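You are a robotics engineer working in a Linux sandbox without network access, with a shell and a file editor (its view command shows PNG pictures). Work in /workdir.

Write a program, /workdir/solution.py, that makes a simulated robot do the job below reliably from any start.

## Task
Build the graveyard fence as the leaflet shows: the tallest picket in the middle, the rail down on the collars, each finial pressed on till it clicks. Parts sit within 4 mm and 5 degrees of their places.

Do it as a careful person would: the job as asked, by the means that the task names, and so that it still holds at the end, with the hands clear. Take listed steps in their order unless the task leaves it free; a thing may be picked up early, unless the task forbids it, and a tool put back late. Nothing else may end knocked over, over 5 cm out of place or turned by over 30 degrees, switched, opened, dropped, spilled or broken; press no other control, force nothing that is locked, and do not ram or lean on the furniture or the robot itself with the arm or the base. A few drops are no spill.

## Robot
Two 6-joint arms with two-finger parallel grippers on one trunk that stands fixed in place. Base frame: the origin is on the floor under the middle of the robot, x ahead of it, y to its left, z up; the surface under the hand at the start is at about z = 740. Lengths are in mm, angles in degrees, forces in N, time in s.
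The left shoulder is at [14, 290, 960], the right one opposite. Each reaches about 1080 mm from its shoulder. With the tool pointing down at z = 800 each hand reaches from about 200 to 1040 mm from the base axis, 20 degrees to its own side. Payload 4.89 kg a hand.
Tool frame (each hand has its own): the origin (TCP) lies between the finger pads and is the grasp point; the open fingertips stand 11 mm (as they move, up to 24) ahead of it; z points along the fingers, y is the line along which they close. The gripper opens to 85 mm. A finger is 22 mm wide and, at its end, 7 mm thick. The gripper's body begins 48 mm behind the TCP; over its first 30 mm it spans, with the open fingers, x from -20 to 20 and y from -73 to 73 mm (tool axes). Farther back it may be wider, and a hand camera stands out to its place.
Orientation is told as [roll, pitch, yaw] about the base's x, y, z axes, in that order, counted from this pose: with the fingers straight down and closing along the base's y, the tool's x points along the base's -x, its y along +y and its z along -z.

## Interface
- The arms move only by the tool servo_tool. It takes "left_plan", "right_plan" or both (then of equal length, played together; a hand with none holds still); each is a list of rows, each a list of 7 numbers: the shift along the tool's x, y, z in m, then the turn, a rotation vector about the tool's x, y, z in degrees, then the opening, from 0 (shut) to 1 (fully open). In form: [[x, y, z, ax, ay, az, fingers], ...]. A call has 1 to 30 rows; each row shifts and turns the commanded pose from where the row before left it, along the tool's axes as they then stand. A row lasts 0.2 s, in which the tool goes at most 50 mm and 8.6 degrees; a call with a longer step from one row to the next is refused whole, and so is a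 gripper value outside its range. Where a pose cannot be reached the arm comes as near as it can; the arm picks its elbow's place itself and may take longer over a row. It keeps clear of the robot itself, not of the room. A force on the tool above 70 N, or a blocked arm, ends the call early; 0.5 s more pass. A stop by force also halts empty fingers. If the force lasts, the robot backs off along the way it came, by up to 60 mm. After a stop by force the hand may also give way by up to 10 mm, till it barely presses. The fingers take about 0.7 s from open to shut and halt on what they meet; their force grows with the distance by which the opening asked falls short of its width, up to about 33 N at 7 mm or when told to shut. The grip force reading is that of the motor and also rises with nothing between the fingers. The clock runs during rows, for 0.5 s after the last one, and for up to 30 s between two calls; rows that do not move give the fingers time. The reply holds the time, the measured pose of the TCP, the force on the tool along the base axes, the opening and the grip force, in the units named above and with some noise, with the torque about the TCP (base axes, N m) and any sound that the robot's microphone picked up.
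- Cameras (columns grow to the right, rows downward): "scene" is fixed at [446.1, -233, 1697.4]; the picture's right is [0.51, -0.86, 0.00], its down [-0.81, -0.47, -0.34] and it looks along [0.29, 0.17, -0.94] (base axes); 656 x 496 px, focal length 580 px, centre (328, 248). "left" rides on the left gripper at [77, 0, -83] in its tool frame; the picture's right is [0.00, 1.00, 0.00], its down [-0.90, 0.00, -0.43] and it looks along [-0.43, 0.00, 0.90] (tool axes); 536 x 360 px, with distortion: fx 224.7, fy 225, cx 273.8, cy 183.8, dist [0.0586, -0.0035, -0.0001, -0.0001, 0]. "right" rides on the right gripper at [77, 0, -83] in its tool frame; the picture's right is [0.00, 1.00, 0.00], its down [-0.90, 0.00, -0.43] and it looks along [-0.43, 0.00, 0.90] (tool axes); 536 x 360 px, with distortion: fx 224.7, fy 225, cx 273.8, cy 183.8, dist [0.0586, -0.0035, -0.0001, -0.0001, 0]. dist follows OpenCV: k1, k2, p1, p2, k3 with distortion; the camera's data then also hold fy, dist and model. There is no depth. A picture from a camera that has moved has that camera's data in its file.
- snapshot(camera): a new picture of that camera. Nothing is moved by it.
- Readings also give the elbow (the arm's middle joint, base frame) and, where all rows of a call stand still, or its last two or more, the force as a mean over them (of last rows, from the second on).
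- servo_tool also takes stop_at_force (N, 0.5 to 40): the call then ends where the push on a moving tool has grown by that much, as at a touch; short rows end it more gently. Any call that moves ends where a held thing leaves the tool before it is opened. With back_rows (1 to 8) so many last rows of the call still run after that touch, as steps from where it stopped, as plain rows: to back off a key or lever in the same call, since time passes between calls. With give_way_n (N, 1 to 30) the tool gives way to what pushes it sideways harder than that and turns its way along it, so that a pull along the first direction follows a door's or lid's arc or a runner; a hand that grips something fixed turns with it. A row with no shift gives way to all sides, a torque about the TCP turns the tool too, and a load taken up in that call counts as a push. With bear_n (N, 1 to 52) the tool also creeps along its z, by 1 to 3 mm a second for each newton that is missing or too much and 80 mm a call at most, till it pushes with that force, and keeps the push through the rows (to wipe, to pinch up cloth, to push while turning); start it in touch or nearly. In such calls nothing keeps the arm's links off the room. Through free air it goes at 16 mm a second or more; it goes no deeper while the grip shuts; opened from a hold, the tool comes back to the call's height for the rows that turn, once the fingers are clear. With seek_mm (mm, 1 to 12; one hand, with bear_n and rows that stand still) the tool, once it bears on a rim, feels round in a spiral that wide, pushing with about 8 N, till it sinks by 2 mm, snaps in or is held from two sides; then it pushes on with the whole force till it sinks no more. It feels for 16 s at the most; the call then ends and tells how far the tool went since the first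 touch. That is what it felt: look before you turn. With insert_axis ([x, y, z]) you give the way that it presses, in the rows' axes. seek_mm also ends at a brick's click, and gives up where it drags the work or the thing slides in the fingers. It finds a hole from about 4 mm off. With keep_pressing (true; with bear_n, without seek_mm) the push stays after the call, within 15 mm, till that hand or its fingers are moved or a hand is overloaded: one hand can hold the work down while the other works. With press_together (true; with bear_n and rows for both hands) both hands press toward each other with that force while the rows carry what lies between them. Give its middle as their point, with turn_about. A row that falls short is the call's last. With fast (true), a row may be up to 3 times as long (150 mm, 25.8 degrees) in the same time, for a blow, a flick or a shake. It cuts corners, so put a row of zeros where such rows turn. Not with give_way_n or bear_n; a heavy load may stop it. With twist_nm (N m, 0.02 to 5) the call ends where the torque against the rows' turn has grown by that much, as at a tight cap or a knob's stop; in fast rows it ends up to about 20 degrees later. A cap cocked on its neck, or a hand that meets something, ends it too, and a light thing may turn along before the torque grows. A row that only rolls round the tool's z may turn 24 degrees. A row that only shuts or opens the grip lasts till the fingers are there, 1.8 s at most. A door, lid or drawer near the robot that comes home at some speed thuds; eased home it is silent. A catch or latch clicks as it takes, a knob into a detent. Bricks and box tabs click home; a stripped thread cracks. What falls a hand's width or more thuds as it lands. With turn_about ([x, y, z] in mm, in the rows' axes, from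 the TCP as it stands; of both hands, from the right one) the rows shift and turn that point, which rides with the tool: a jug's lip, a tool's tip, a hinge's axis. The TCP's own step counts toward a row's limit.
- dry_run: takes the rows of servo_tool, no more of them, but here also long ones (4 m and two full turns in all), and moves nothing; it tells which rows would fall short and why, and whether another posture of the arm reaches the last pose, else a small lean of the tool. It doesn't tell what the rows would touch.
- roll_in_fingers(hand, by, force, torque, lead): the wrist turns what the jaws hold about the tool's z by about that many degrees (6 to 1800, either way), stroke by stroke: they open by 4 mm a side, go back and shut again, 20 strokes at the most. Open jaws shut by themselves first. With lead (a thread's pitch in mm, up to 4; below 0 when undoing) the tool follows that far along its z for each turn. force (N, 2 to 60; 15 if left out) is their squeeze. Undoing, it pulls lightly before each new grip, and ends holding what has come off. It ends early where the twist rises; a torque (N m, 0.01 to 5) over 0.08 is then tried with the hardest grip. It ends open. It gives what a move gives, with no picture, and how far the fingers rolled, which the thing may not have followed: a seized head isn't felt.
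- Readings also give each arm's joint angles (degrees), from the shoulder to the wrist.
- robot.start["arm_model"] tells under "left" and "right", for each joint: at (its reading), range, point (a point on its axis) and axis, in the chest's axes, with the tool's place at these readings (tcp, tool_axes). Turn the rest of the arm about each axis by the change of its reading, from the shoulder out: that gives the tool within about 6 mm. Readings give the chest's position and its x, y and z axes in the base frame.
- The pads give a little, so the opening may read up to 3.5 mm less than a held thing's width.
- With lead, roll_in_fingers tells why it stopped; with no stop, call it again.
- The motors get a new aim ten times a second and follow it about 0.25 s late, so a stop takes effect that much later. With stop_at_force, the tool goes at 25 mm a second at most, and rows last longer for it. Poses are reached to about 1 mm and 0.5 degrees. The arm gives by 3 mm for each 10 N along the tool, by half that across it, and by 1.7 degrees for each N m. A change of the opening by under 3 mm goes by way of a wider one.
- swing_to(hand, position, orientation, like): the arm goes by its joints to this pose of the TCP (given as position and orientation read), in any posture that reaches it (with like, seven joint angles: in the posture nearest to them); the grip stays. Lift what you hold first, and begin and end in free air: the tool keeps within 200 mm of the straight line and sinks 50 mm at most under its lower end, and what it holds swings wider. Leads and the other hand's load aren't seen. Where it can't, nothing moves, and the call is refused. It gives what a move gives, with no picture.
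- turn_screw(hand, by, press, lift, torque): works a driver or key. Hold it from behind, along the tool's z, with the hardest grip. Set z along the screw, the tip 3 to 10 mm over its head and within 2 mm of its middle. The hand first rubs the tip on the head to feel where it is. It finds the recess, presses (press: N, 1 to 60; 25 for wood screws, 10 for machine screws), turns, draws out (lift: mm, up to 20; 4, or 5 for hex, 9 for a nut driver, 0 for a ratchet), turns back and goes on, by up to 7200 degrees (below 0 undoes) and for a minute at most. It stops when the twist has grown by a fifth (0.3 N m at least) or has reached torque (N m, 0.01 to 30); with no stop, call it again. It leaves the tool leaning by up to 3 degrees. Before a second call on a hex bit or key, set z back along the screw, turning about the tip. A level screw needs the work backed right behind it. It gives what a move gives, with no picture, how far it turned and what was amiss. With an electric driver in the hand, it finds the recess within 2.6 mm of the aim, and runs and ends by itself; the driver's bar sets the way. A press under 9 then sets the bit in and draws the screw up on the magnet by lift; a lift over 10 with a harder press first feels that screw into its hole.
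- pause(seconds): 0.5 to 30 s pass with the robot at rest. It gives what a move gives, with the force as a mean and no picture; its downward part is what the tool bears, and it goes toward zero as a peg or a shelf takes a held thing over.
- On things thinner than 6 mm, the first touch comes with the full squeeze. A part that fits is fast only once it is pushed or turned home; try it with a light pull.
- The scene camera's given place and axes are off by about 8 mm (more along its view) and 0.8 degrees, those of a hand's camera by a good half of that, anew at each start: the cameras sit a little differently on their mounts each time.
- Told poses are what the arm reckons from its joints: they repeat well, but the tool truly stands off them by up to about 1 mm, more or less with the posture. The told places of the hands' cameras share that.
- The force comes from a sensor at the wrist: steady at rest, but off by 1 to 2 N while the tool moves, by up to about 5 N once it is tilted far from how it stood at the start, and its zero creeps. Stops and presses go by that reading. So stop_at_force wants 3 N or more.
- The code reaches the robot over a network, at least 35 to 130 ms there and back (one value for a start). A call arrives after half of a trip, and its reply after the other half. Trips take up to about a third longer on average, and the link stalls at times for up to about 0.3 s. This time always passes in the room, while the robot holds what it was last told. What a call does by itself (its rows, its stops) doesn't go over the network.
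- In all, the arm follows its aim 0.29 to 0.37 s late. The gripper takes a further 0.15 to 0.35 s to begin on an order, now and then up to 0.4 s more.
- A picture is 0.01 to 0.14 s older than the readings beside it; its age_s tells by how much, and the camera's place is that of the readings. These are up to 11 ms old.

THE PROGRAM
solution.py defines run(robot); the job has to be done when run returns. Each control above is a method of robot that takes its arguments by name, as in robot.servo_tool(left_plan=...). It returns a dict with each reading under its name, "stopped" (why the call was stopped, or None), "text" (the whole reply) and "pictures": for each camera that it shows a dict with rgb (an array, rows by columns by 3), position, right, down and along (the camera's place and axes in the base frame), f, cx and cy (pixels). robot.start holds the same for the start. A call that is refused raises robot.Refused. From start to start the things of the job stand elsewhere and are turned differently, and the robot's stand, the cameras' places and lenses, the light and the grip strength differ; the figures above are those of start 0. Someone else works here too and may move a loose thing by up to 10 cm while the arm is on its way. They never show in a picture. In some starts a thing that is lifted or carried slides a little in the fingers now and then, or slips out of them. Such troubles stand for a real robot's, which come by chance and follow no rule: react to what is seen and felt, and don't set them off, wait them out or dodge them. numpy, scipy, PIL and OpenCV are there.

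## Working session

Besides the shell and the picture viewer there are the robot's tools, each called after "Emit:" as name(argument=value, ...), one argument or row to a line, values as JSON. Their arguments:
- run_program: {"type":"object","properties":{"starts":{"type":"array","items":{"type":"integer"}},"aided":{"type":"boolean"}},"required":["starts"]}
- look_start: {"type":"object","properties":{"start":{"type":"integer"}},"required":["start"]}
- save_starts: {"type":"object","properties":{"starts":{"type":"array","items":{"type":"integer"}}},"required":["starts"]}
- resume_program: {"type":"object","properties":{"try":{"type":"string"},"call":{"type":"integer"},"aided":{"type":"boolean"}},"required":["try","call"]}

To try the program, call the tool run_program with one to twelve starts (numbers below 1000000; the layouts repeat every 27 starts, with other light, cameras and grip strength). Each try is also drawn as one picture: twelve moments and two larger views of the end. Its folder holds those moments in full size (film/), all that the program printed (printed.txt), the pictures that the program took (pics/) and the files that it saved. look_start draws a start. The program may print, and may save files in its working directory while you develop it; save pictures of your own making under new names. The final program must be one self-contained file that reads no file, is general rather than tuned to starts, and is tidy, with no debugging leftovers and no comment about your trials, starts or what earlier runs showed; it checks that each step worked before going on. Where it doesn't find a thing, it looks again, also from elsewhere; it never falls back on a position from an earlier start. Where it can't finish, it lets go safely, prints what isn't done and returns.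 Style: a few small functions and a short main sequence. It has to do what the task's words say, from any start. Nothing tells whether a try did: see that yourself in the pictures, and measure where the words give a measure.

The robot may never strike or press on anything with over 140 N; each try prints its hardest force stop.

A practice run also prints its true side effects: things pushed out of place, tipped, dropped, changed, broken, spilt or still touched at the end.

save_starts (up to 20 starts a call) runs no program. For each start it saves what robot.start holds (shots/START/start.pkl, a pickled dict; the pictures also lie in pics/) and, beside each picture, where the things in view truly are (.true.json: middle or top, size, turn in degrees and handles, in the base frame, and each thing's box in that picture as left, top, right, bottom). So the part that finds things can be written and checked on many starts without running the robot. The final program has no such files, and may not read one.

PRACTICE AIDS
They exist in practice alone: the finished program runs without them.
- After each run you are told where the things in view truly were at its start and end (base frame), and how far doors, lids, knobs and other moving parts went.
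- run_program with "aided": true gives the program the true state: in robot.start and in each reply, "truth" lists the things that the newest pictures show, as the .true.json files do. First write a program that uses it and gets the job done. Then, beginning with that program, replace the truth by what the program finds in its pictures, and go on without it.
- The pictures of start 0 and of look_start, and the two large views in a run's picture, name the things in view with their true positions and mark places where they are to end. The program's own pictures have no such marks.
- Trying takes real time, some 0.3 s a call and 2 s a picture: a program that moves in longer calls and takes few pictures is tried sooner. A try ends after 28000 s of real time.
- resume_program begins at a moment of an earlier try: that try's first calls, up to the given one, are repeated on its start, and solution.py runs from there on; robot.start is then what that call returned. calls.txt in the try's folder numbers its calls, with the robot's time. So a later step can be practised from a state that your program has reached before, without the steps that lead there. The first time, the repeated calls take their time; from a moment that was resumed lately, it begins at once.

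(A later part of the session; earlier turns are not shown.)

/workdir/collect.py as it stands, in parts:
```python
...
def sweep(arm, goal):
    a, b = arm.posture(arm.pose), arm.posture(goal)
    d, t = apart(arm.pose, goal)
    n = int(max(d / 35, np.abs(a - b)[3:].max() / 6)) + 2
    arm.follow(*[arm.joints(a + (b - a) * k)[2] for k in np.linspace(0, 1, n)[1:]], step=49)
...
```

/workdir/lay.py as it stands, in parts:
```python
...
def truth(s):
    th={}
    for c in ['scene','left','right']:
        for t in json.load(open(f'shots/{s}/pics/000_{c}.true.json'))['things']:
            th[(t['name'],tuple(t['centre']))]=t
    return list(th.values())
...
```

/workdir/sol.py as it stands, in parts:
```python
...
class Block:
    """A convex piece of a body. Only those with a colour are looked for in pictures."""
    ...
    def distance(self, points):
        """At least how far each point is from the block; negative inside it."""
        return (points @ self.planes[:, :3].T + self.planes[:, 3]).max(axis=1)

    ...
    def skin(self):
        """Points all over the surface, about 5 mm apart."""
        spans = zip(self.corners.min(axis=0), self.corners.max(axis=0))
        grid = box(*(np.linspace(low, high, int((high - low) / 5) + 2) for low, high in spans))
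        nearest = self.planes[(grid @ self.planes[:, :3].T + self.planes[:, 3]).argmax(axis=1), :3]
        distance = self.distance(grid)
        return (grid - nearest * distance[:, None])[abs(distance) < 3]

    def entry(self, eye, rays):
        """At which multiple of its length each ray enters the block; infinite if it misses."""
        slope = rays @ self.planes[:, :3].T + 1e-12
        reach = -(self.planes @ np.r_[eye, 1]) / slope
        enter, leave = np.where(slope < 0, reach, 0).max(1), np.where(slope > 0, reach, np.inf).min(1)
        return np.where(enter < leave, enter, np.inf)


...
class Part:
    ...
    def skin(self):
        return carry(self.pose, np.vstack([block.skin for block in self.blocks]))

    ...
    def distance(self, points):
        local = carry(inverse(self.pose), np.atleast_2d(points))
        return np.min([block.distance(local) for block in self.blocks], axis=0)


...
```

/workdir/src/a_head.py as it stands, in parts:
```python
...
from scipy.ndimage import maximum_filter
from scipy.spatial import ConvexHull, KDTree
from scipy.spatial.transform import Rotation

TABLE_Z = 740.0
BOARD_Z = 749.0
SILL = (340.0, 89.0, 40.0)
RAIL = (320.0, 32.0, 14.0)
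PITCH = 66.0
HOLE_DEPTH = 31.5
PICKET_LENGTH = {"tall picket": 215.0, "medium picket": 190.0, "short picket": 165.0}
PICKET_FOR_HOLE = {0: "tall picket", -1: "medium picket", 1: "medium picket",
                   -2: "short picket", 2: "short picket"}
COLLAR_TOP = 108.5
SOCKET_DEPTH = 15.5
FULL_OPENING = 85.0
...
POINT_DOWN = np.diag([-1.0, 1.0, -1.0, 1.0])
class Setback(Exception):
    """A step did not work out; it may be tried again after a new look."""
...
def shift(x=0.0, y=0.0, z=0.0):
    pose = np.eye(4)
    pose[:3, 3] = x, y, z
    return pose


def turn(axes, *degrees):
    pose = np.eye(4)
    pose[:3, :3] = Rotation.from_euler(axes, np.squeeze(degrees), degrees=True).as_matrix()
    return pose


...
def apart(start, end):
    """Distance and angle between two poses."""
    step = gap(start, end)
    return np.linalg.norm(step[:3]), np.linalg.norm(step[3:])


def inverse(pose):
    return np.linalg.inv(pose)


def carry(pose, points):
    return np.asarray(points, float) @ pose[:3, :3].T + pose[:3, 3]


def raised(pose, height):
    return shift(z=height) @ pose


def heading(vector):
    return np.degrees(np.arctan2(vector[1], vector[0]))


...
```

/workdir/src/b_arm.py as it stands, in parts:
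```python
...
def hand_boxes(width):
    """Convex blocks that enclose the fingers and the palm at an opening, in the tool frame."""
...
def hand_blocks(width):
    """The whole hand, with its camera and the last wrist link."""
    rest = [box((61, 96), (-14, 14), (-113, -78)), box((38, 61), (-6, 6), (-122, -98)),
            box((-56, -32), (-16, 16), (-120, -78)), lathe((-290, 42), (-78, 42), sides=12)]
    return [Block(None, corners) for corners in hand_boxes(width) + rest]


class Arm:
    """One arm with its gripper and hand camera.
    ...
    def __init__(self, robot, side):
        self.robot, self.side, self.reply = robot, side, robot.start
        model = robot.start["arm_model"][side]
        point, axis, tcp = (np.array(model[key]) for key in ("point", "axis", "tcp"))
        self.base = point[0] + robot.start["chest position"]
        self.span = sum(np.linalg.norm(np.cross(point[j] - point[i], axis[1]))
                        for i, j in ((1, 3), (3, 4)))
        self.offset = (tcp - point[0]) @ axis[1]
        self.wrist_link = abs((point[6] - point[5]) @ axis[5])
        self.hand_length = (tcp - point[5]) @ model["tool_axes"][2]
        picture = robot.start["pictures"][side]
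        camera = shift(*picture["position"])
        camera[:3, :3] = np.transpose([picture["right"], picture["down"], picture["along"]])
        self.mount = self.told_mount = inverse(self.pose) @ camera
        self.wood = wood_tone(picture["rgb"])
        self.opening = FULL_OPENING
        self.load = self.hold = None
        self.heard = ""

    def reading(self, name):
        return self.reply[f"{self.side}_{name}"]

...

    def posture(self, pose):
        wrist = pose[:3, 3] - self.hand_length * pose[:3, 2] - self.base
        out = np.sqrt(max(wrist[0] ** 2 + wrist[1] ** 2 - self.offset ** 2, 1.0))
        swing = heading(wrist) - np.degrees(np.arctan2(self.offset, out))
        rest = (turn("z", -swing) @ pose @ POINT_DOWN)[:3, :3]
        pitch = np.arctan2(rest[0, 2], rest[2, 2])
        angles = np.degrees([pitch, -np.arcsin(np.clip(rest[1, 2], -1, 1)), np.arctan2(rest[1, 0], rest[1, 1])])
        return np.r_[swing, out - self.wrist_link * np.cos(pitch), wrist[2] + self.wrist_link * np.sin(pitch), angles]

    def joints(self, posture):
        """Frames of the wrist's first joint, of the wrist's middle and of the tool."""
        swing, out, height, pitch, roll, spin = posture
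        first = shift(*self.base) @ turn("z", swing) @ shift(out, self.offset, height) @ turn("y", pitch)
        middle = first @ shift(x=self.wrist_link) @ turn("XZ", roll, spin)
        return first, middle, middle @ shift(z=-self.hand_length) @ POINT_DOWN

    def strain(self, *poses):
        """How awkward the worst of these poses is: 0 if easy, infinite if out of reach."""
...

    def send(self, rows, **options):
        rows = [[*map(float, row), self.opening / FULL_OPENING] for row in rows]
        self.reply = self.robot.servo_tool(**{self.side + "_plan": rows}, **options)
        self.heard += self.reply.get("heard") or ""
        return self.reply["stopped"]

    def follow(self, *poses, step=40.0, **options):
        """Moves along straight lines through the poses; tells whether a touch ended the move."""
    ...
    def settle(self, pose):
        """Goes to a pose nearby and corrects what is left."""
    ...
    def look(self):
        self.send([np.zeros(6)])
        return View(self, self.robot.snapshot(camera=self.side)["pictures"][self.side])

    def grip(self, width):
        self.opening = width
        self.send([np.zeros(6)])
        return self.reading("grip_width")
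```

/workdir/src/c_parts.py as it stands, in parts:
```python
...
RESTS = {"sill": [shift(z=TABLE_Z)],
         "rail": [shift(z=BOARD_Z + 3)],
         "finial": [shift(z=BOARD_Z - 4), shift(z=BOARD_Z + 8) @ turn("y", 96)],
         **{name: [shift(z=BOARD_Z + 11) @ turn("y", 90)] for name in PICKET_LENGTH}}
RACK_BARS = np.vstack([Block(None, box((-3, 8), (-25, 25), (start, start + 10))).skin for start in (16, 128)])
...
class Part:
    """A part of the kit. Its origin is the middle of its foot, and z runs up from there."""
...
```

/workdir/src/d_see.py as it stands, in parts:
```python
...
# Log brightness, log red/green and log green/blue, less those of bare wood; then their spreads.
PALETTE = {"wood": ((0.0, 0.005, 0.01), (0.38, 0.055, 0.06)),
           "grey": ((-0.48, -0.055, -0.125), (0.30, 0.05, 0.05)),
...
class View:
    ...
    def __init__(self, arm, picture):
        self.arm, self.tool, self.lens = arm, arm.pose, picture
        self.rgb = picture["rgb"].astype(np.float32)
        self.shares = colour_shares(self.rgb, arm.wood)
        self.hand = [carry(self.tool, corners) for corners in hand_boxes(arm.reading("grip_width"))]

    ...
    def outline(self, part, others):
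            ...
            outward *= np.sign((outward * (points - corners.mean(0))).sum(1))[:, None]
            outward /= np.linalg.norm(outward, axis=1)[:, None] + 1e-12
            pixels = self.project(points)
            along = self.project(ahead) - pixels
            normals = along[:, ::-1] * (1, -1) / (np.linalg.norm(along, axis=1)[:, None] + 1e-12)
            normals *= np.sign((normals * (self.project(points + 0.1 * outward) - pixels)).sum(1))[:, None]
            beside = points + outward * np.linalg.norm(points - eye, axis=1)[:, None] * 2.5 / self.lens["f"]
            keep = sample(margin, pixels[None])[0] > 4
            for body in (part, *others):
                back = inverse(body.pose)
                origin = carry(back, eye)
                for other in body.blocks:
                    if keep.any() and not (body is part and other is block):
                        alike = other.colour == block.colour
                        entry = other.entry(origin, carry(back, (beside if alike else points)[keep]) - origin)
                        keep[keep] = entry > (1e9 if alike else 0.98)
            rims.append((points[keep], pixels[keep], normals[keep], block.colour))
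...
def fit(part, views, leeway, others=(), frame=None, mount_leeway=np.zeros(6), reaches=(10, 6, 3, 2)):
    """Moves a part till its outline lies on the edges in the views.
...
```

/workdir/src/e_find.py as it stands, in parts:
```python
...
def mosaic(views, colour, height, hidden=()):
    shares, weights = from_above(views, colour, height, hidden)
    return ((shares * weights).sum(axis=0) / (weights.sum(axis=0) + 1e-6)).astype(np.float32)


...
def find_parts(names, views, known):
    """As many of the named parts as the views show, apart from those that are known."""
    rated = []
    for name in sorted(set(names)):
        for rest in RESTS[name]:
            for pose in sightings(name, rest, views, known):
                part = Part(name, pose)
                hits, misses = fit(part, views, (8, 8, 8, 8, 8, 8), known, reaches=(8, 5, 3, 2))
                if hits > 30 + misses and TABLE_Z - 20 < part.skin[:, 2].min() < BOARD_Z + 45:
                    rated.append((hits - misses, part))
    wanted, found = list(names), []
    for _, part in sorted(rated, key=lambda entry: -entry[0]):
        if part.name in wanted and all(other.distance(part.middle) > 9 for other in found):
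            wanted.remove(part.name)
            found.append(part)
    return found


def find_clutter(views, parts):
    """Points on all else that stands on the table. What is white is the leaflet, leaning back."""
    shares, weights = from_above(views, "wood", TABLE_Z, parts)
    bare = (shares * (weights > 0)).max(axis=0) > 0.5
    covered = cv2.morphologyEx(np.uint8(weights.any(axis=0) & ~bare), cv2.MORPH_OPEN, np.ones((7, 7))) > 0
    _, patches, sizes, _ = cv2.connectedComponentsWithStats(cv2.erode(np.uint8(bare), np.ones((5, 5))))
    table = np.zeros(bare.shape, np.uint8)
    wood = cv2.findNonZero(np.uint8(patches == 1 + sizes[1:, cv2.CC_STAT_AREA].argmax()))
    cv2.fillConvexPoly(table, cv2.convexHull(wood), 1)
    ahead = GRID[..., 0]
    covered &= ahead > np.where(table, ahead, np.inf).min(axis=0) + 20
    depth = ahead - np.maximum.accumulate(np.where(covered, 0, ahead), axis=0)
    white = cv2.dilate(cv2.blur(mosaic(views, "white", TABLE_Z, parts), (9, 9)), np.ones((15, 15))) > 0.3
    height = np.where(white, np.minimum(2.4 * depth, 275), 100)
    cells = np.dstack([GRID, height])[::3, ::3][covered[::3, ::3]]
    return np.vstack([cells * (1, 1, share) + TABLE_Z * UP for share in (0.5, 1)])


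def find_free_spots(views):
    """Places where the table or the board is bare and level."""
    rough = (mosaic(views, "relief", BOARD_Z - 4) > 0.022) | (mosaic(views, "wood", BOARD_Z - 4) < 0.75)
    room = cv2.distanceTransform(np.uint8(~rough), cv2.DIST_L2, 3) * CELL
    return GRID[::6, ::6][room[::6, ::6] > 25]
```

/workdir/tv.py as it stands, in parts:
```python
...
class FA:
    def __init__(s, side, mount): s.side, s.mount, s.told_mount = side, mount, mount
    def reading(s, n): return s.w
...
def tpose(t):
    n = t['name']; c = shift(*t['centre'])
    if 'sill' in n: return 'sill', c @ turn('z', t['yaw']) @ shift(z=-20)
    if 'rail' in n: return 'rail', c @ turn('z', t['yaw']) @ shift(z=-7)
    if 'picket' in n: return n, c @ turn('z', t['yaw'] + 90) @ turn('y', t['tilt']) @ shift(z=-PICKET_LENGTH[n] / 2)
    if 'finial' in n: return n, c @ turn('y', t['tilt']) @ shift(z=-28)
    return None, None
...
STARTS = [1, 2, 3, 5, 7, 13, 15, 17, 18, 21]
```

View /workdir/v/m.png

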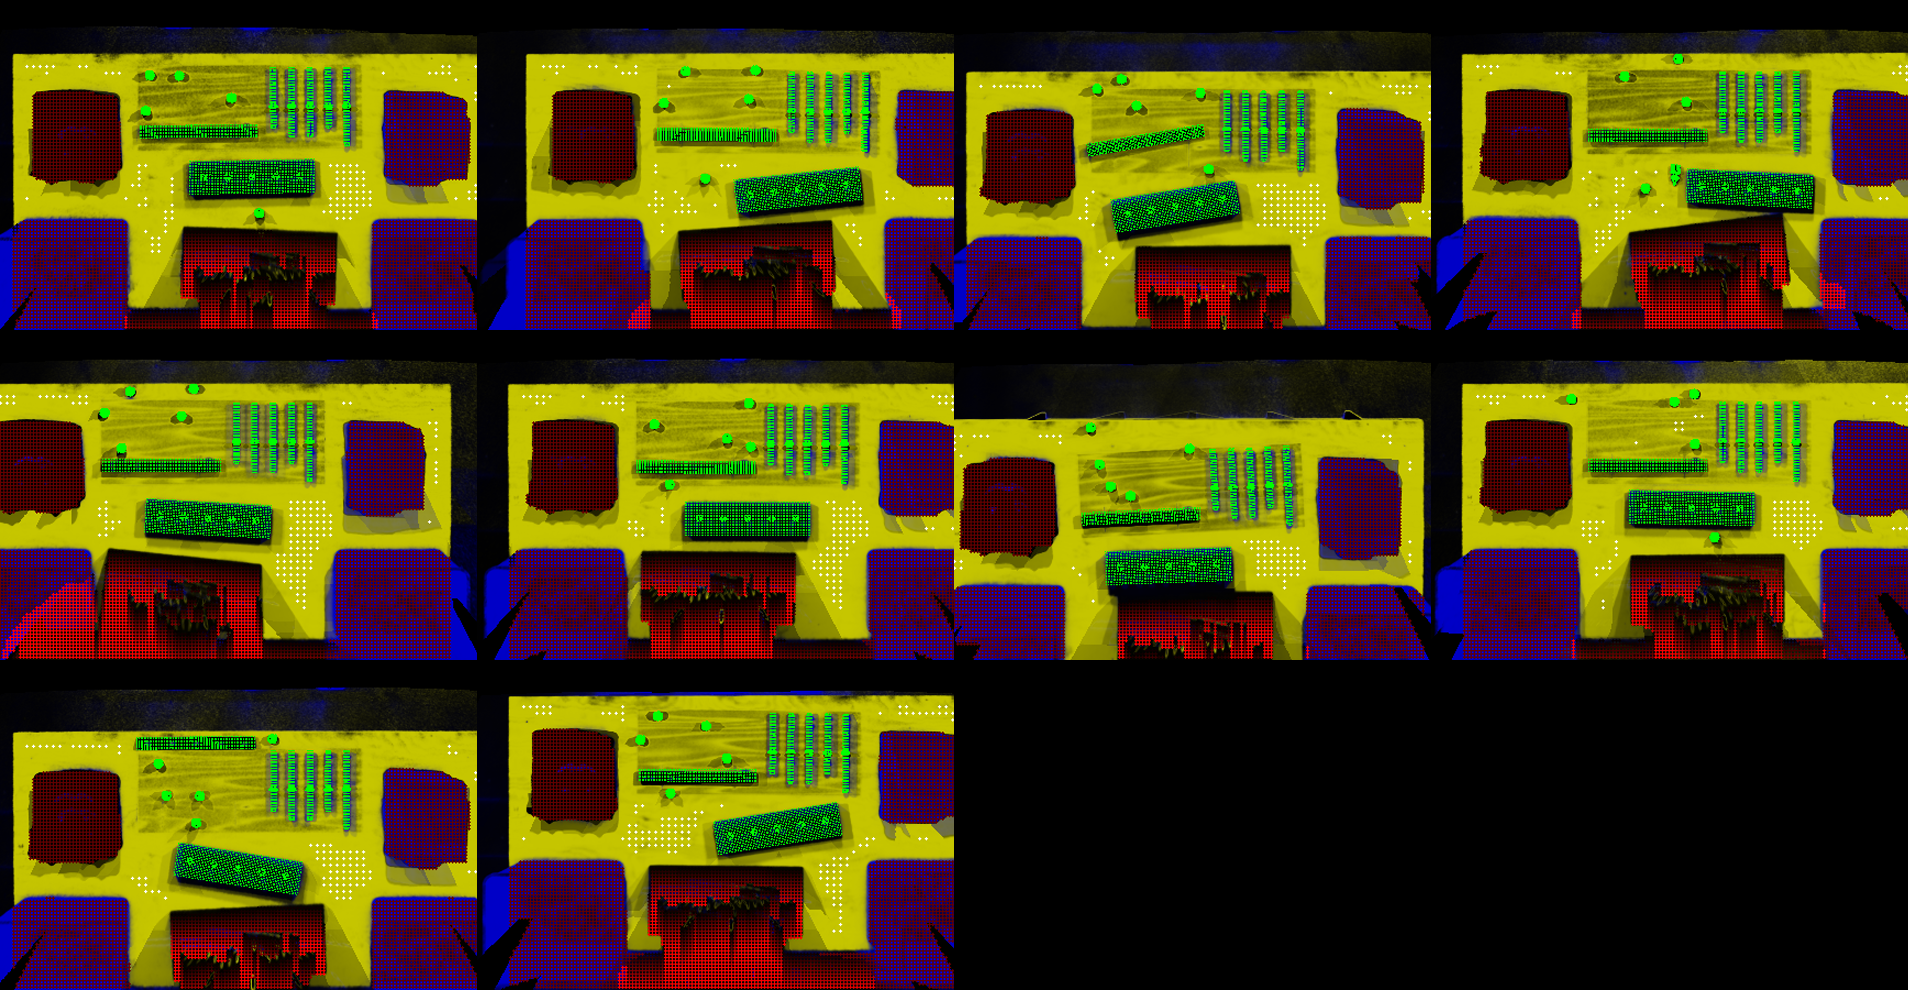

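```bash
cd /workdir && python3 - <<'E'
p='src/d_see.py'; s=open(p).read()
s=s.replace('"wood": ((0.0, 0.005, 0.01), (0.38, 0.055, 0.06))','"wood": ((0.0, 0.0, 0.0), (0.38, 0.055, 0.06))')
open(p,'w').write(s)
p='src/e_find.py'; s=open(p).read()
s=s.replace('(mosaic(views, "wood", BOARD_Z - 4) < 0.75)','(mosaic(views, "wood", BOARD_Z - 4) < 0.5)')
s=s.replace('''    covered = cv2.morphologyEx(np.uint8(weights.any(axis=0) & ~bare), cv2.MORPH_OPEN, np.ones((7, 7))) > 0
''','''    covered = cv2.morphologyEx(np.uint8(weights.any(axis=0) & ~bare), cv2.MORPH_OPEN, np.ones((7, 7)))
    covered = cv2.morphologyEx(covered, cv2.MORPH_CLOSE, np.ones((23, 23))) > 0
''')
open(p,'w').write(s)
E
cat > src/f_plan.py <<'E'
# ---------------------------------------------------------------- planning

OPENING = {"picket": 34.0, "rail": 50.0, "finial": 46.0}
HELD_WIDTH = {"picket": 15.5, "rail": 32.0, "finial": 25.0}
ENTRY = {"picket": HOLE_DEPTH, "rail": PICKET_LENGTH["tall picket"] - COLLAR_TOP, "finial": SOCKET_DEPTH}
STANDOFF = 80.0


def clearance(arm, tool, width, obstacles, floor, load=()):
    """The least gap, up to 30 mm, between the hand, wrist or load at a pose and all else."""
    blocks = [*hand_blocks(round(width)), *load]
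    corners = np.vstack([block.corners for block in blocks])
    near = carry(inverse(tool), obstacles)
    near = near[((near > corners.min(axis=0) - 30) & (near < corners.max(axis=0) + 30)).all(axis=1)]
    first, middle, _ = arm.joints(arm.posture(tool))
    wrist = np.vstack([carry(first, [(0, -arm.offset * share, 0) for share in (0, 0.5, 1)]), middle[:3, 3]])
    return min(30, carry(tool, corners)[:, 2].min() - floor, cdist(wrist, obstacles).min() - 60,
               *(block.distance(near).min(initial=30) for block in blocks))


def route(arm, goal, obstacles):
    """Poses that take the hand and its load to a goal, around everything that is known."""
    load = [Block(None, carry(arm.hold, block.corners)) for block in arm.load.blocks] if arm.load else ()
    width, start = arm.reading("grip_width"), arm.pose

    def room(tool):
        return -1 if arm.strain(tool) == np.inf else clearance(arm, tool, width, obstacles, BOARD_Z + 10, load)

    ends = [(tool[:3, 3], room(tool) - 2) for tool in (start, goal)]
    detours = [(0, 0, 0), (0, 0, 60), (-80, 0, 10), (0, 0, 130), (-100, 0, 110), (0, 0, 220), (-150, 0, 210)]
    for wanted in (22, 8):
        @lru_cache
        def leg(first, first_detour, second, second_detour):
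            poses = arm.sweep(*(shift(*detour) @ (start, goal)[end]
                                for end, detour in ((first, first_detour), (second, second_detour))))
            fine = all(room(tool) >= min(wanted, *(gap + 0.15 * np.linalg.norm(tool[:3, 3] - place) for place, gap in ends))
                       for tool in poses)
            return poses if fine else None

        for out, back in sorted(product(detours, detours), key=lambda pair: np.abs(pair).sum()):
            legs = (0, detours[0], 0, out), (1, back, 1, detours[0]), (0, out, 1, back)
            if all(leg(*part) for part in legs):
                return leg(*legs[0]) + leg(*legs[2]) + leg(*legs[1])
    raise Setback(f"no free way for the {arm.side} hand")


def grasps(part):
    """Tool poses in a part's frame, each with a cost for how little it is liked."""
    if part.kind == "rail":
        for out, ahead in product((112, 128, 145), (18, 21)):
            yield (out - 112) / 12 + (ahead - 18) / 2, shift(-out, 0, RAIL[2] / 2) @ turn("y", -4) @ POINT_DOWN @ shift(z=-ahead)
        return
    if part.kind == "picket":
        choices, liked = product((72, 82), (50, 43, 58, 66, 74), (15, 18, 20.5)), (72, 50, 15)
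    else:
        choices, liked = product((19,), (25, 12, 38, 0, 50, 62, 75), (18, 20.5)), (19, 25, 18)
    for height, lean, ahead in choices:
        cost = np.abs(np.subtract((height, lean, ahead), liked)) @ (0.06, 0.025, 0.25)
        yield cost, shift(z=height) @ turn("y", -lean) @ POINT_DOWN @ shift(z=-ahead)


def likenesses(part, pose, rolls=(0,)):
    """Poses in which a part looks the same as in a given one, each with a cost."""
    if part.kind == "rail":
        return [(abs(roll) / 5, pose @ turn("zx", flip, roll)) for flip, roll in product((0, 180), rolls)]
    if abs(pose[2, 2]) > 0.7:
        return [(0, pose @ turn("z", spin)) for spin in range(0, 360, 12)]
    flat = pose @ turn("z", heading(-pose[2, :3]))
    return [(abs(spin) / 15, flat @ turn("z", spin)) for spin in (0, -12, 12)]


def easiest(arm, part, poses, grasp, obstacles, floor, rise):
    """Of these poses of a part, the one at which the hand takes or leaves it with most ease."""
    def tools(pose):
        return [pose @ grasp @ shift(z=-back) for back in (0, 35, STANDOFF)] + [raised(pose @ grasp, rise)]

    rated = [(cost + arm.strain(*tools(pose)), pose) for cost, pose in poses if (pose @ grasp)[2, 2] < -0.2]
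    shut = np.vstack(hand_boxes(HELD_WIDTH[part.kind]))
    best = np.inf, None
    for cost, pose in sorted(rated, key=lambda entry: entry[0]):
        if cost >= best[0]:
            break
        if carry(pose @ grasp, shut)[:, 2].min() > floor + 1:
            least = min(clearance(arm, tool, OPENING[part.kind], obstacles, floor - 8) for tool in tools(pose))
            cost += (max(14 - least, 0) / 5) ** 2 if least > 3 else np.inf
            best = min(best, (cost, pose), key=lambda entry: entry[0])
    return best


@dataclass
class Plan:
    """How one arm takes a part from a pose and leaves it in another."""
    cost: float
    arm: Arm = None
    part: Part = None
    grasp: np.ndarray = None
    start: np.ndarray = None
    goal: np.ndarray = None


def plan_move(bench, parts, goal, entry, ignoring=()):
    """The easiest way to bring one of these parts to a goal, which it enters from above."""
    best = Plan(np.inf)
    for part in parts:
        obstacles = bench.obstacles(part, *ignoring)
        floor = TABLE_Z if part.skin[:, 2].min() < (TABLE_Z + BOARD_Z) / 2 else BOARD_Z
        for (cost, grasp), arm in product(sorted(grasps(part), key=lambda entry: entry[0]), bench.arms):
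            if cost < best.cost:
                taking, start = easiest(arm, part, likenesses(part, part.pose), grasp, obstacles, floor, 50)
            if cost < best.cost and cost + taking < best.cost:
                leaving, end = easiest(arm, part, likenesses(part, goal, (0, -3, 3, -6, 6)), grasp, obstacles, TABLE_Z, entry + 10)
                best = min(best, Plan(cost + taking + leaving, arm, part, grasp, start, end), key=lambda plan: plan.cost)
    return best


E
python3 - <<'E'
p='/workdir/src/b_arm.py'; s=open(p).read()
s=s.replace('''    def send(self, rows, **options):''','''    def sweep(self, start, end):
        """Poses along a straight line, with the wrist's joints turning evenly on the way."""
        first, last = self.posture(start), self.posture(end)
        count = int(max(apart(start, end)[0] / 30, np.abs(last - first)[3:].max() / 6)) + 2
        poses = [self.joints(posture)[2] for posture in np.linspace(first, last, count)]
        for pose, place in zip(poses, np.linspace(start[:3, 3], end[:3, 3], count)):
            pose[:3, 3] = place
        return poses

    def send(self, rows, **options):''')
open(p,'w').write(s)
p='/workdir/src/a_head.py'; s=open(p).read()
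s=s.replace('from scipy.spatial import ConvexHull, KDTree','from scipy.spatial import ConvexHull\nfrom scipy.spatial.distance import cdist')
open(p,'w').write(s)
E
cat > src/g_bench.py <<'E'
# ---------------------------------------------------------------- the bench

SURVEY_SPOTS = {"left": [(520, 230), (760, 200), (540, 0)], "right": [(760, -60), (760, -350), (520, -420), (500, -130)]}
SURVEY_HEIGHT = 1070.0


def seat(name, hole):
    """Where a part belongs, in the sill's frame."""
    height = {"rail": COLLAR_TOP, "finial": PICKET_LENGTH[PICKET_FOR_HOLE[hole]] - SOCKET_DEPTH}.get(name, 0)
    return shift(hole * PITCH, 0, SILL[2] - HOLE_DEPTH + height)


class Bench:
    """The arms, and all that is known about the table."""

    def __init__(self, robot):
        self.arms = [Arm(robot, side) for side in ("left", "right")]
        self.sill, self.loose, self.built = None, [], {}
        self.clutter = self.rack = self.free_spots = np.zeros((1, 3))
        self.surveys = 0

    @property
    def fence(self):
        return [self.sill, *self.built.values()] if self.sill else []

    def others(self, *parts):
        return [part for part in self.fence + self.loose if part not in parts]

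    def obstacles(self, *but):
        return np.vstack([self.clutter, self.rack, *(part.skin for part in self.others(*but))])

    def park(self, arm):
        spot = shift(380, np.sign(arm.base[1]) * 520, 1100) @ POINT_DOWN
        if apart(arm.pose, spot)[0] > 20:
            arm.follow(*route(arm, spot, self.obstacles(arm.load)))

    def travel(self, arm, goal):
        for other in self.arms:
            if other is not arm:
                self.park(other)
        arm.follow(*route(arm, goal, self.obstacles(arm.load)))

    def photograph(self):
        """Pictures of the whole table, from somewhat different places each time."""
        offset = turn("z", 140 * self.surveys)[:2, 0] * 45 * (self.surveys > 0)
        self.surveys += 1
        views = []
        for arm in self.arms:
            arm.grip(FULL_OPENING)
            for spot in SURVEY_SPOTS[arm.side]:
                self.travel(arm, shift(*(spot + offset), SURVEY_HEIGHT) @ turn("y", -5 * (spot[0] > 700)) @ POINT_DOWN)
                views.append(arm.look())
        return views

    def viewpoint(self, arm, target, distance, spin, slope):
        """A free pose, close to the one asked for, from which the hand camera sees a point."""
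        aim, obstacles = shift(*target) @ turn("z", heading(target - arm.base) * 0.8), self.obstacles()
        for extra in range(16):
            tool = (aim @ turn("y", -min(slope + 4 * extra, 68)) @ POINT_DOWN @ turn("z", spin)
                    @ shift(-35, 0, -distance - 8 * extra))
            if arm.strain(tool) < 1.2 and clearance(arm, tool, FULL_OPENING, obstacles, BOARD_Z) > 25:
                return tool
        raise Setback(f"the {arm.side} hand cannot get a view")

    def calibrate(self, arm):
        """Finds where the camera really sits on the hand, from views of the sill all round."""
        views = []
        for setting in (210, 0, 5), (160, -60, 20), (130, 0, 45), (160, 60, 20):
            self.travel(arm, self.viewpoint(arm, self.sill.middle, *setting))
            views.append(arm.look())
        arm.mount = arm.told_mount
        self.sill.pose = shift(*self.sill.pose[:2, 3], TABLE_Z) @ turn("z", heading(self.sill.pose[:, 0]))
        hits, misses = fit(self.sill, views, (10, 10, 0.7, 0.1, 0.1, 3), mount_leeway=(5, 5, 8, 0.7, 0.7, 0.7),
                           reaches=(24, 16, 10, 6, 3, 2, 2))
        if hits < 400 + 4 * misses:
            raise Setback(f"the {arm.side} camera's views of the sill disagree")
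        arm.calibrated = True

    def survey(self, names):
        """Looks for the sill, for the named loose parts and for whatever else is in the way."""
        views = self.photograph()
        for arm in self.arms:
            sills = find_parts(["sill"], [view for view in views if view.arm is arm], ())
            if sills:
                self.sill = self.sill or sills[0]
                ...
E
```

```text
(no output)
```

```bash
cd /workdir && python3 - <<'E'
p='src/g_bench.py'; s=open(p).read()
i=s.index('    def survey(self, names):')
s=s[:i]+'''    def move_fence(self, before):
        for part in self.built.values():
            part.pose = self.sill.pose @ inverse(before) @ part.pose

    def track_sill(self, views):
        """Brings the place of the sill, and of what is built on it, up to date."""
        before = self.sill.pose
        if not convincing(fit(self.sill, views, (2, 2, 0.7, 0.1, 0.1, 0.7), self.others(self.sill), reaches=(8, 4, 2, 2))):
            self.sill.pose = before
            return False
        self.move_fence(before)
        return True

    def find_sill(self, views):
        for arm in reversed(self.arms):
            for sill in find_parts(["sill"], [view for view in views if view.arm is arm], ()):
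                before = self.sill.pose if self.sill else turn("z", 90)
                yaw = heading(sill.pose[:, 0] * np.sign(sill.pose[:, 0] @ before[:, 0]))
                self.sill = Part("sill", shift(*sill.pose[:2, 3], TABLE_Z) @ turn("z", yaw))
                return self.move_fence(before)
        raise Setback("the sill is not in sight")

    def inspect(self, views, steps):
        """Notes which of these steps the views show as done. A part that sits askew counts as loose."""
        for step in steps:
            place = self.sill.pose @ seat(*step)
            part = Part(step[0], place)
            hits, misses = fit(part, views, (1, 1, 4, 1, 1, 0.5), self.others(self.built.get(step)), place)
            if hits + misses < 30:
                continue
            self.built.pop(step, None)
            if convincing((hits, misses)) and max(apart(place, part.pose)) < 2.5:
                self.built[step] = part
            elif convincing((hits, misses)):
                self.loose.append(part)

    def survey(self):
        """Looks for the sill, for every part and for whatever else is in the way."""
        views = self.photograph()
        self.loose = []
        if not (self.sill and self.track_sill(views)):
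            self.find_sill(views)
        for arm in self.arms:
            if not arm.calibrated:
                self.clutter = find_clutter(views, self.fence)
                self.calibrate(arm)
        self.inspect(views, STEPS)
        self.loose += find_parts([step[0] for step in STEPS if step not in self.built], views, self.others())
        for part in self.loose:
            if part.kind == "picket" and BOARD_Z + 13.5 < part.middle[2] < BOARD_Z + 19:
                self.rack = np.vstack([self.rack, carry(likenesses(part, part.pose)[0][1], RACK_BARS)])
        self.clutter, self.free_spots = find_clutter(views, self.others()), find_free_spots(views)


'''
s=s.replace('''            arm.grip(FULL_OPENING)
            for spot''','''            for spot''').replace('''@ POINT_DOWN)
                views.append(arm.look())
        return views''','''@ POINT_DOWN)
                arm.grip(FULL_OPENING)
                views.append(arm.look())
        return views''')
s=s.replace('''        self.sill.pose = shift(*self.sill.pose[:2, 3], TABLE_Z) @ turn("z", heading(self.sill.pose[:, 0]))
''','')
s=s.replace('self.obstacles(arm.load)','self.obstacles()')
open(p,'w').write(s)

p='src/a_head.py'; s=open(p).read()
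s=s.replace('''COLLAR_TOP =''','''STEPS = [*((name, hole) for hole, name in PICKET_FOR_HOLE.items()), ("rail", 0),
         *(("finial", hole) for hole in reversed(PICKET_FOR_HOLE))]
COLLAR_TOP =''')
open(p,'w').write(s)

p='src/b_arm.py'; s=open(p).read()
s=s.replace('''        self.load = self.hold = None
''','''        self.calibrated = False
        self.load = self.hold = None
''')
open(p,'w').write(s)

p='src/d_see.py'; s=open(p).read()
s=s.replace('''        self.hand = [''','''        self.load = [Part(arm.load.name, self.tool @ arm.hold)] if arm.load else []
        self.hand = [''')
s=s.replace('for body in (part, *others):','for body in {part, *others, *self.load}:')
s+='''def convincing(counts):
    hits, misses = counts
    return hits > 20 + misses


'''
open(p,'w').write(s)

p='src/e_find.py'; s=open(p).read()
s=s.replace('''                if hits > 30 + misses and TABLE_Z - 20 < part.skin[:, 2].min() < BOARD_Z + 45:
''','''                if part.upright:
                    height = min((TABLE_Z, BOARD_Z), key=lambda z: abs(z - part.pose[2, 3]))
                    part.pose = shift(*part.middle[:2], height)
                    hits, misses = fit(part, views, (3, 3, 0.5, 0, 0, 0), known, reaches=(3, 2))
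                if convincing((hits, misses)) and TABLE_Z - 20 < part.skin[:, 2].min() < BOARD_Z + 45:
''')
open(p,'w').write(s)
p='src/c_parts.py'; s=open(p).read()
s=s.replace('''    @property
    def blocks(self):''','''    @property
    def upright(self):
        return self.kind == "finial" and self.pose[2, 2] > 0.95

    @property
    def blocks(self):''')
open(p,'w').write(s)
p='tv.py'; s=open(p).read()
s=s.replace("s.side, s.mount, s.told_mount = side, mount, mount","s.side, s.mount, s.told_mount, s.load = side, mount, mount, None")
open(p,'w').write(s)
E
cat > src/h_act.py <<'E'
# ---------------------------------------------------------------- handling

def confirm(bench, part, views):
    """Measures a loose part anew from close by."""
    before, tilt = part.middle, 0 if part.upright else 2
    for chosen in views[-1:], views:
        counts = fit(part, chosen, (4, 4, 1, tilt, tilt, 3), bench.others(part))
        if not convincing(counts) or np.linalg.norm(part.middle - before) > 8:
            raise Setback(f"the {part.name} is no longer where it was")


def check_hold(bench, arm, view):
    """Measures how the load sits in the fingers now, since it may have slid."""
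    load = view.load[0]
    counts = fit(load, [view], (2, 0.5, 2, 0.5, 2, 0.5), bench.others(), view.tool @ shift(z=15), reaches=(20, 12, 6, 3, 2, 2))
    if not convincing(counts):
        raise Setback(f"the {load.name} does not sit in the fingers as it should")
    arm.hold = inverse(view.tool) @ load.pose


def take(bench, plan):
    arm, part = plan.arm, plan.part
    part.pose = plan.start
    arm.grip(OPENING[part.kind])
    bench.travel(arm, part.pose @ plan.grasp @ shift(z=-STANDOFF))
    views = [arm.look()]
    confirm(bench, part, views)
    bench.loose.remove(part)
    arm.follow(part.pose @ plan.grasp @ shift(z=-35), step=20)
    try:
        if arm.follow(part.pose @ plan.grasp, step=5, stop_at_force=6):
            raise Setback(f"the fingers met something at the {part.name}")
        confirm(bench, part, views + [arm.look()])
        arm.settle(part.pose @ plan.grasp)
        arm.load, arm.hold = part, inverse(plan.grasp)
        arm.grip(0)
        if not arm.holding:
            raise Setback(f"the fingers missed the {part.name}")
    except Setback:
        release(arm, part)
        raise
    arm.follow(raised(arm.pose, 50), step=12)


def release(arm, part):
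    arm.load = None
    arm.grip(OPENING[part.kind])
    arm.follow(arm.pose @ shift(z=-STANDOFF), step=20)


def set_down(bench, arm, pose):
    part, tool = arm.load, pose @ inverse(arm.hold)
    bench.travel(arm, raised(tool, 25))
    arm.follow(raised(tool, -12), step=4, stop_at_force=4)
    part.pose = arm.pose @ arm.hold
    release(arm, part)
    bench.loose.append(part)


def set_aside(bench, part):
    """Moves a part to a free spot that both hands reach, well away from the sill."""
    spots = np.c_[bench.free_spots, np.full(len(bench.free_spots), BOARD_Z + 20)]
    spots = spots[(cdist(spots, bench.obstacles(part)).min(axis=1) > 55) & (bench.sill.distance(spots) > 130)]
    rest = RESTS[part.name][0]
    for spot in sorted(spots, key=lambda spot: np.hypot(*(spot[:2] - (540, -80))))[:40:4]:
        goal = shift(*spot[:2], 4) @ shift(*-Part(part.name, rest).middle[:2]) @ rest
        plan = plan_move(bench, [part], goal, 15)
        if plan.arm:
            take(bench, plan)
            check_hold(bench, plan.arm, plan.arm.look())
            return set_down(bench, plan.arm, plan.goal)
    raise Setback(f"the {part.name} cannot be moved")


def choose_plan(bench, name, goal):
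    """A plan to bring a part to its goal. What stands in the way is first set aside."""
    for _ in range(4):
        parts = [part for part in bench.loose if part.name == name]
        if not parts:
            raise Setback(f"no {name} is in sight")
        entry, finials = ENTRY[parts[0].kind], [part for part in bench.loose if part.name == "finial"]
        plan = plan_move(bench, parts, goal, entry)
        free = plan_move(bench, parts, goal, entry, finials) if plan.cost > 3 else plan
        if free.cost + 2 < plan.cost:
            tools = [pose @ free.grasp @ shift(z=-back) for pose in (free.start, free.goal) for back in (0, 35, STANDOFF)]
            set_aside(bench, min((part for part in finials if part is not free.part), key=lambda part: min(
                clearance(free.arm, tool, OPENING[free.part.kind], part.skin, 0) for tool in tools)))
        elif plan.arm:
            return plan
        else:
            set_aside(bench, parts[0])
    raise Setback(f"the {name} cannot be brought to its place")


def install(bench, step, arm, goal):
    """Lowers the load into its place; the goal is given in the sill's frame."""
    part, entry = arm.load, ENTRY[arm.load.kind]

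    def tool(height):
        return raised(bench.sill.pose @ goal, height) @ inverse(arm.hold)

    def measure():
        views.append(arm.look())
        check_hold(bench, arm, views[-1])
        if not bench.track_sill(views):
            raise Setback("the sill is no longer where it was")

    views = []
    bench.travel(arm, shift(x=-50) @ tool(entry + 15))
    measure()
    arm.follow(tool(entry + 10), step=15)
    measure()
    arm.heard = ""
    for offset in (0, 0), (0, 0), (-2, 0), (2, 0), (0, -2), (0, 2):
        arm.settle(shift(*offset) @ tool(entry + 3))
        arm.follow(shift(*offset) @ tool(-4), step=5, stop_at_force=8)
        short = arm.pose[2, 3] - tool(0)[2, 3]
        if part.kind == "finial" and short < entry - 6 and "snap" not in arm.heard:
            arm.follow(raised(arm.pose, -short - 6), step=3, stop_at_force=25)
        if "snap" in arm.heard if part.kind == "finial" else short < 3:
            break
        arm.follow(shift(*offset) @ tool(entry + 10), step=10)
        measure()
    else:
        raise Setback(f"the {part.name} does not go home")
    bench.built[step] = Part(part.name, bench.sill.pose @ seat(*step))
    release(arm, part)
    bench.inspect([arm.look()], [step])
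    if step not in bench.built:
        raise Setback(f"the {part.name} does not sit right")


def build(bench, step):
    plan = choose_plan(bench, step[0], bench.sill.pose @ seat(*step))
    goal = inverse(bench.sill.pose) @ plan.goal
    take(bench, plan)
    install(bench, step, plan.arm, goal)


def clear_behind_sill(bench):
    """Fetches what the fence would otherwise put out of reach."""
    for part in list(bench.loose):
        along, across, _ = carry(inverse(bench.sill.pose), part.middle)
        if abs(along) < SILL[0] / 2 + 30 and across * bench.sill.pose[0, 1] > SILL[1] / 2:
            set_aside(bench, part)


def empty_hands(bench):
    """Puts what a hand still holds back where it came from."""
    for arm in bench.arms:
        if arm.holding:
            set_down(bench, arm, arm.load.pose)
        elif arm.load:
            release(arm, arm.load)


def run(robot):
    bench = Bench(robot)
    for _ in range(12):
        try:
            empty_hands(bench)
            bench.survey()
            clear_behind_sill(bench)
            for step in STEPS:
                if step not in bench.built:
                    build(bench, step)
            break
        except Setback as setback:
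            print("Setback:", setback)
    for arm in bench.arms:
        bench.park(arm)
    missing = [f"{name} at hole {hole + 3}" for name, hole in STEPS if (name, hole) not in bench.built]
    print("Not done: " + ", ".join(missing) if missing else "The fence is built.")
E
python3 - <<'E'
p='/workdir/src/b_arm.py'; s=open(p).read()
s=s.replace('''    def posture(self, pose):''','''    @property
    def holding(self):
        return self.load is not None and abs(self.reading("grip_width") - HELD_WIDTH[self.load.kind]) < 3.5

    def posture(self, pose):''')
open(p,'w').write(s)
E
./build.sh; cat > t7.py <<'E'
"""offline planner check from truth + recorded clutter"""
from tv import *
import sys, lay
class FR:
    def __init__(s,st): s.start=pickle.load(open(f'shots/{st}/start.pkl','rb'))
M=pickle.load(open('v/mounts.pkl','rb'))
for st in map(int,sys.argv[1:]):
    b=Bench(FR(st))
    P=[Part(*tpose(t)) for t in lay.truth(st) if tpose(t)[0]]
    b.sill=[p for p in P if p.name=='sill'][0]; b.loose=[p for p in P if p is not b.sill]
    if b.sill.pose[1,0]<0: b.sill.pose=b.sill.pose@turn('z',180)
    if st in STARTS:
        arms,V,T=load(st); S=[v for v in V if v.name=='survey']
        for side in arms: arms[side].mount=M[st,side]
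        b.clutter=find_clutter(S,P)
    for p in b.loose:
        if p.kind=='picket': b.rack=np.vstack([b.rack,carry(likenesses(p,p.pose)[0][1],RACK_BARS)])
    t0=time.time(); out=[]
    for step in STEPS:
        parts=[p for p in b.loose if p.name==step[0]]
        if not parts: continue
        goal=b.sill.pose@seat(*step)
        pl=plan_move(b,parts,goal,ENTRY[parts[0].kind]); x=''
        if pl.cost>3:
            fr=plan_move(b,parts,goal,ENTRY[parts[0].kind],[p for p in b.loose if p.name=='finial']); x='[free %.1f]'%fr.cost
            if fr.cost+2<pl.cost: pl=fr
        if not pl.arm: out.append(step[0][0]+' NONE'); continue
        out.append('%s%d %s %.1f L%d%s'%(step[0][0],step[1],pl.arm.side[0],pl.cost,np.degrees(np.arccos(-pl.grasp[2,2]))+.5,x))
        b.loose.remove(pl.part); b.built[step]=Part(step[0],goal)
    print(st,' | '.join(out),round(time.time()-t0))
E
(python3 t7.py 0 1 2 3 4 5 6 7 8 9 10 11 12 13 > v/a.txt &) ; python3 t7.py 14 15 16 17 18 19 20 21 22 23 24 25 26 > v/b.txt; sleep 20; cat v/a.txt v/b.txt
```

```text
0 t0 l 0.6 L58 | m-1 r 2.3 L66 | m1 l 0.9 L58 | s-2 r 1.8 L58[free 1.8] | s2 l 0.6 L58 | r0 r 2.8 L4 | f2 r 0.0 L25 | f-2 r 0.3 L25 | f1 r 0.4 L25 | f-1 r 0.2 L25 | f0 r 0.0 L25 20
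1 t0 l 0.6 L58 | m-1 r 0.7 L58 | m1 l 0.7 L58 | s-2 r 0.6 L58 | s2 l 0.5 L50 | r0 l 0.4 L4 | f2 l 0.0 L25 | f-2 r 0.0 L25 | f1 l 0.0 L25 | f-1 r 0.0 L25 | f0 l 5.6 L38[free 5.6] 26
2 t0 l 0.5 L58 | m-1 l 0.6 L58 | m1 l 0.6 L58 | s-2 l 0.7 L58 | s2 r 0.9 L58 | r0 l 0.5 L4 | f2 l 0.0 L25 | f-2 r 0.0 L25 | f1 l 0.0 L25 | f-1 r 0.0 L25 | f0 l 0.0 L25 4
3 t0 l 0.6 L58 | m-1 r 0.9 L58 | m1 l 0.5 L58 | s-2 r 1.3 L50 | s2 l 0.5 L50 | r0 r 0.9 L4 | f2 l 0.0 L25 | f-2 r 0.0 L25 | f1 r 0.0 L25 | f-1 r 0.0 L25 | f0 r 0.0 L25 10
4 t0 l 0.6 L58 | m-1 r 0.7 L58 | m1 l 0.7 L58 | s-2 r 0.6 L50 | s2 l 0.6 L58 | r0 l 0.4 L4 | f2 l 0.0 L25 | f-2 r 0.0 L25 | f1 l 0.0 L25 | f-1 l 0.1 L25 | f0 l 0.2 L25 4
5 t0 l 0.6 L58 | m-1 l 0.6 L58 | m1 r 1.0 L58 | s-2 l 0.6 L50 | s2 l 0.8 L50 | r0 l 0.6 L4 | f2 l 0.0 L25 | f-2 l 0.0 L25 | f1 l 0.0 L25 | f-1 r 0.0 L25 | f NONE 5
6 t0 l 0.6 L58 | m-1 r 0.7 L58 | m1 l 0.7 L58 | s-2 r 0.6 L50 | s2 l 0.5 L50 | r0 r 0.9 L4 | f2 r 0.0 L25 | f-2 r 0.0 L25 | f1 l 0.0 L25 | f-1 r 0.1 L25 | f0 r 0.2 L25 3
7 t0 l 0.6 L58 | m-1 r 0.7 L58 | m1 l 0.6 L58 | s-2 r 0.5 L50 | s2 l 0.5 L50 | r0 r 0.8 L4 | f2 l 0.0 L25 | f-2 r 0.0 L25 | f1 r 0.0 L25 | f-1 r 0.0 L25 | f0 l 0.2 L25 4
8 t0 l 0.5 L58 | m-1 r 0.9 L58 | m1 l 0.6 L58 | s-2 l 0.8 L50 | s2 l 0.6 L58 | r0 l 0.4 L4 | f2 l 0.0 L25 | f-2 r 0.0 L25 | f1 l 0.0 L25 | f-1 l 0.0 L25 | f0 l 0.0 L25 5
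9 t0 l 0.6 L58 | m-1 r 0.8 L58 | m1 l 0.6 L58 | s-2 r 0.5 L50 | s2 l 0.5 L50 | r0 l 0.4 L4 | f2 l 0.0 L25 | f-2 r 0.0 L25 | f1 l 0.0 L25 | f-1 r 0.0 L25 | f0 r 0.0 L25 4
10 t0 l 0.9 L58 | m-1 r 0.7 L58 | m1 l 0.7 L58 | s-2 r 0.6 L58 | s2 l 0.6 L58 | r0 r 0.9 L4 | f2 r 0.0 L25 | f-2 r 0.0 L25 | f1 r 0.0 L25 | f-1 r 0.0 L25 | f0 r 0.0 L25 3
11 t0 l 0.6 L58 | m-1 l 0.8 L58 | m1 l 0.6 L58 | s-2 r 1.1 L66 | s2 l 0.5 L50 | r0 r 1.0 L4 | f2 l 0.0 L25 | f-2 r 0.0 L25 | f1 r 0.0 L25 | f-1 r 0.0 L25 | f0 r 0.0 L25 6
12 t0 l 0.6 L58 | m-1 r 0.7 L58 | m1 l 0.7 L58 | s-2 r 0.6 L50 | s2 l 0.5 L50 | r0 r 0.8 L4 | f2 l 0.0 L25 | f-2 r 0.0 L25 | f1 r 0.0 L25 | f-1 r 0.0 L25 | f0 r 0.0 L25 3
13 t0 l 0.7 L58 | m-1 l 0.8 L58 | m1 l 0.7 L58 | s-2 l 0.7 L50 | s2 l 2.8 L58 | r0 l 0.5 L4 | f2 l 0.0 L25 | f-2 r 0.0 L25 | f1 r 0.0 L25 | f-1 r 0.0 L25 | f0 r 0.0 L25 8
14 t0 l 0.6 L58 | m-1 l 1.0 L58 | m1 l 1.0 L66 | s-2 r 0.8 L58 | s2 l 0.6 L58 | r0 r 1.0 L4 | f2 l 0.0 L25 | f-2 r 0.0 L25 | f1 r 0.0 L25 | f-1 r 0.0 L25 | f0 r 0.1 L25 5
15 t0 l 0.7 L58 | m-1 r 4.8 L66[free 4.8] | m1 l 1.1 L58 | s-2 r 3.8 L58[free 2.9] | s2 l 0.6 L58 | r0 r 3.8 L4[free 3.8] | f2 r 0.0 L25 | f-2 r 0.0 L25 | f1 r 0.0 L25 | f-1 r 0.1 L25 | f0 r 0.0 L25 17
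16 t0 l 0.6 L58 | m-1 r 0.8 L58 | m1 l 0.6 L58 | s-2 r 0.6 L50 | s2 l 0.6 L58 | r0 r 0.9 L4 | f2 r 0.0 L25 | f-2 r 0.0 L25 | f1 l 0.0 L25 | f-1 r 0.0 L25 | f0 l 0.0 L25 3
17 t0 l 0.6 L58 | m-1 r 0.8 L58 | m1 l 0.6 L58 | s-2 l 0.8 L50 | s2 l 0.6 L58 | r0 r 0.8 L4 | f2 l 0.0 L25 | f-2 r 0.0 L25 | f1 l 0.0 L25 | f-1 l 0.0 L25 | f NONE 54
18 t0 l 0.5 L58 | m-1 l 0.7 L58 | m1 l 0.6 L58 | s-2 l 0.7 L50 | s2 l 0.6 L58 | r NONE | f2 l 0.0 L25 | f-2 r 0.0 L25 | f1 r 0.0 L25 | f-1 r 0.0 L25 | f0 l 0.2 L25 4
19 t0 l 0.8 L58 | m-1 r 0.8 L58 | m1 l 0.6 L58 | s-2 r 0.5 L50 | s2 l 0.5 L50 | r0 l 0.3 L4 | f2 l 0.0 L25 | f-2 r 0.0 L25 | f1 l 0.0 L25 | f-1 r 0.0 L25 | f0 l 0.0 L25 4
20 t0 l 0.5 L58 | m-1 r 0.6 L58 | m1 l 0.6 L58 | s-2 r 0.5 L50 | s2 l 0.5 L50 | r0 r 0.7 L4 | f2 l 0.0 L25 | f-2 r 0.0 L25 | f1 l 0.0 L25 | f-1 r 0.0 L25 | f0 l 0.0 L25 3
21 t0 l 0.6 L58 | m-1 r 0.7 L58 | m1 l 0.8 L58 | s-2 r 0.6 L58 | s2 l 0.5 L50 | r0 r 0.7 L4 | f2 l 0.0 L25 | f-2 r 0.0 L25 | f1 l 0.0 L25 | f-1 r 0.0 L25 | f0 l 0.0 L25 4
22 t0 l 0.5 L58 | m-1 l 0.8 L58 | m1 l 0.6 L58 | s-2 l 0.7 L50 | s2 l 0.5 L58 | r0 l 0.5 L4 | f2 l 0.0 L25 | f-2 l 0.0 L25 | f1 l 0.0 L25 | f-1 l 0.0 L25 | f0 l 0.0 L25 4
23 t0 l 0.6 L58 | m-1 r 0.7 L58 | m1 l 0.7 L58 | s-2 r 0.5 L50 | s2 l 0.5 L50 | r0 r 0.8 L4 | f2 r 0.0 L25 | f-2 r 0.0 L25 | f1 r 0.0 L25 | f-1 r 0.3 L25 | f0 r 0.0 L25 5
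24 t0 l 0.6 L58 | m-1 r 1.0 L58 | m1 l 0.6 L58 | s-2 r 0.7 L58 | s2 l 0.5 L58 | r0 r 0.9 L4 | f2 r 0.0 L25 | f-2 r 0.0 L25 | f1 r 0.0 L25 | f-1 r 0.0 L25 | f0 r 0.0 L25 5
25 t0 l 0.6 L58 | m-1 r 0.6 L58 | m1 l 0.7 L58 | s-2 r 0.5 L50 | s2 l 0.5 L50 | r0 r 0.8 L4 | f2 l 0.0 L25 | f-2 r 0.0 L25 | f1 r 0.0 L25 | f-1 l 0.2 L25 | f0 l 0.0 L25 2
26 t0 l 0.6 L58 | m-1 r 0.8 L58 | m1 l 0.7 L58 | s-2 r 0.6 L50 | s2 l 0.5 L50 | r0 r 0.9 L4 | f2 l 0.0 L25 | f-2 r 0.0 L25 | f1 r 0.0 L25 | f-1 r 0.0 L25 | f0 r 0.2 L25 3
```

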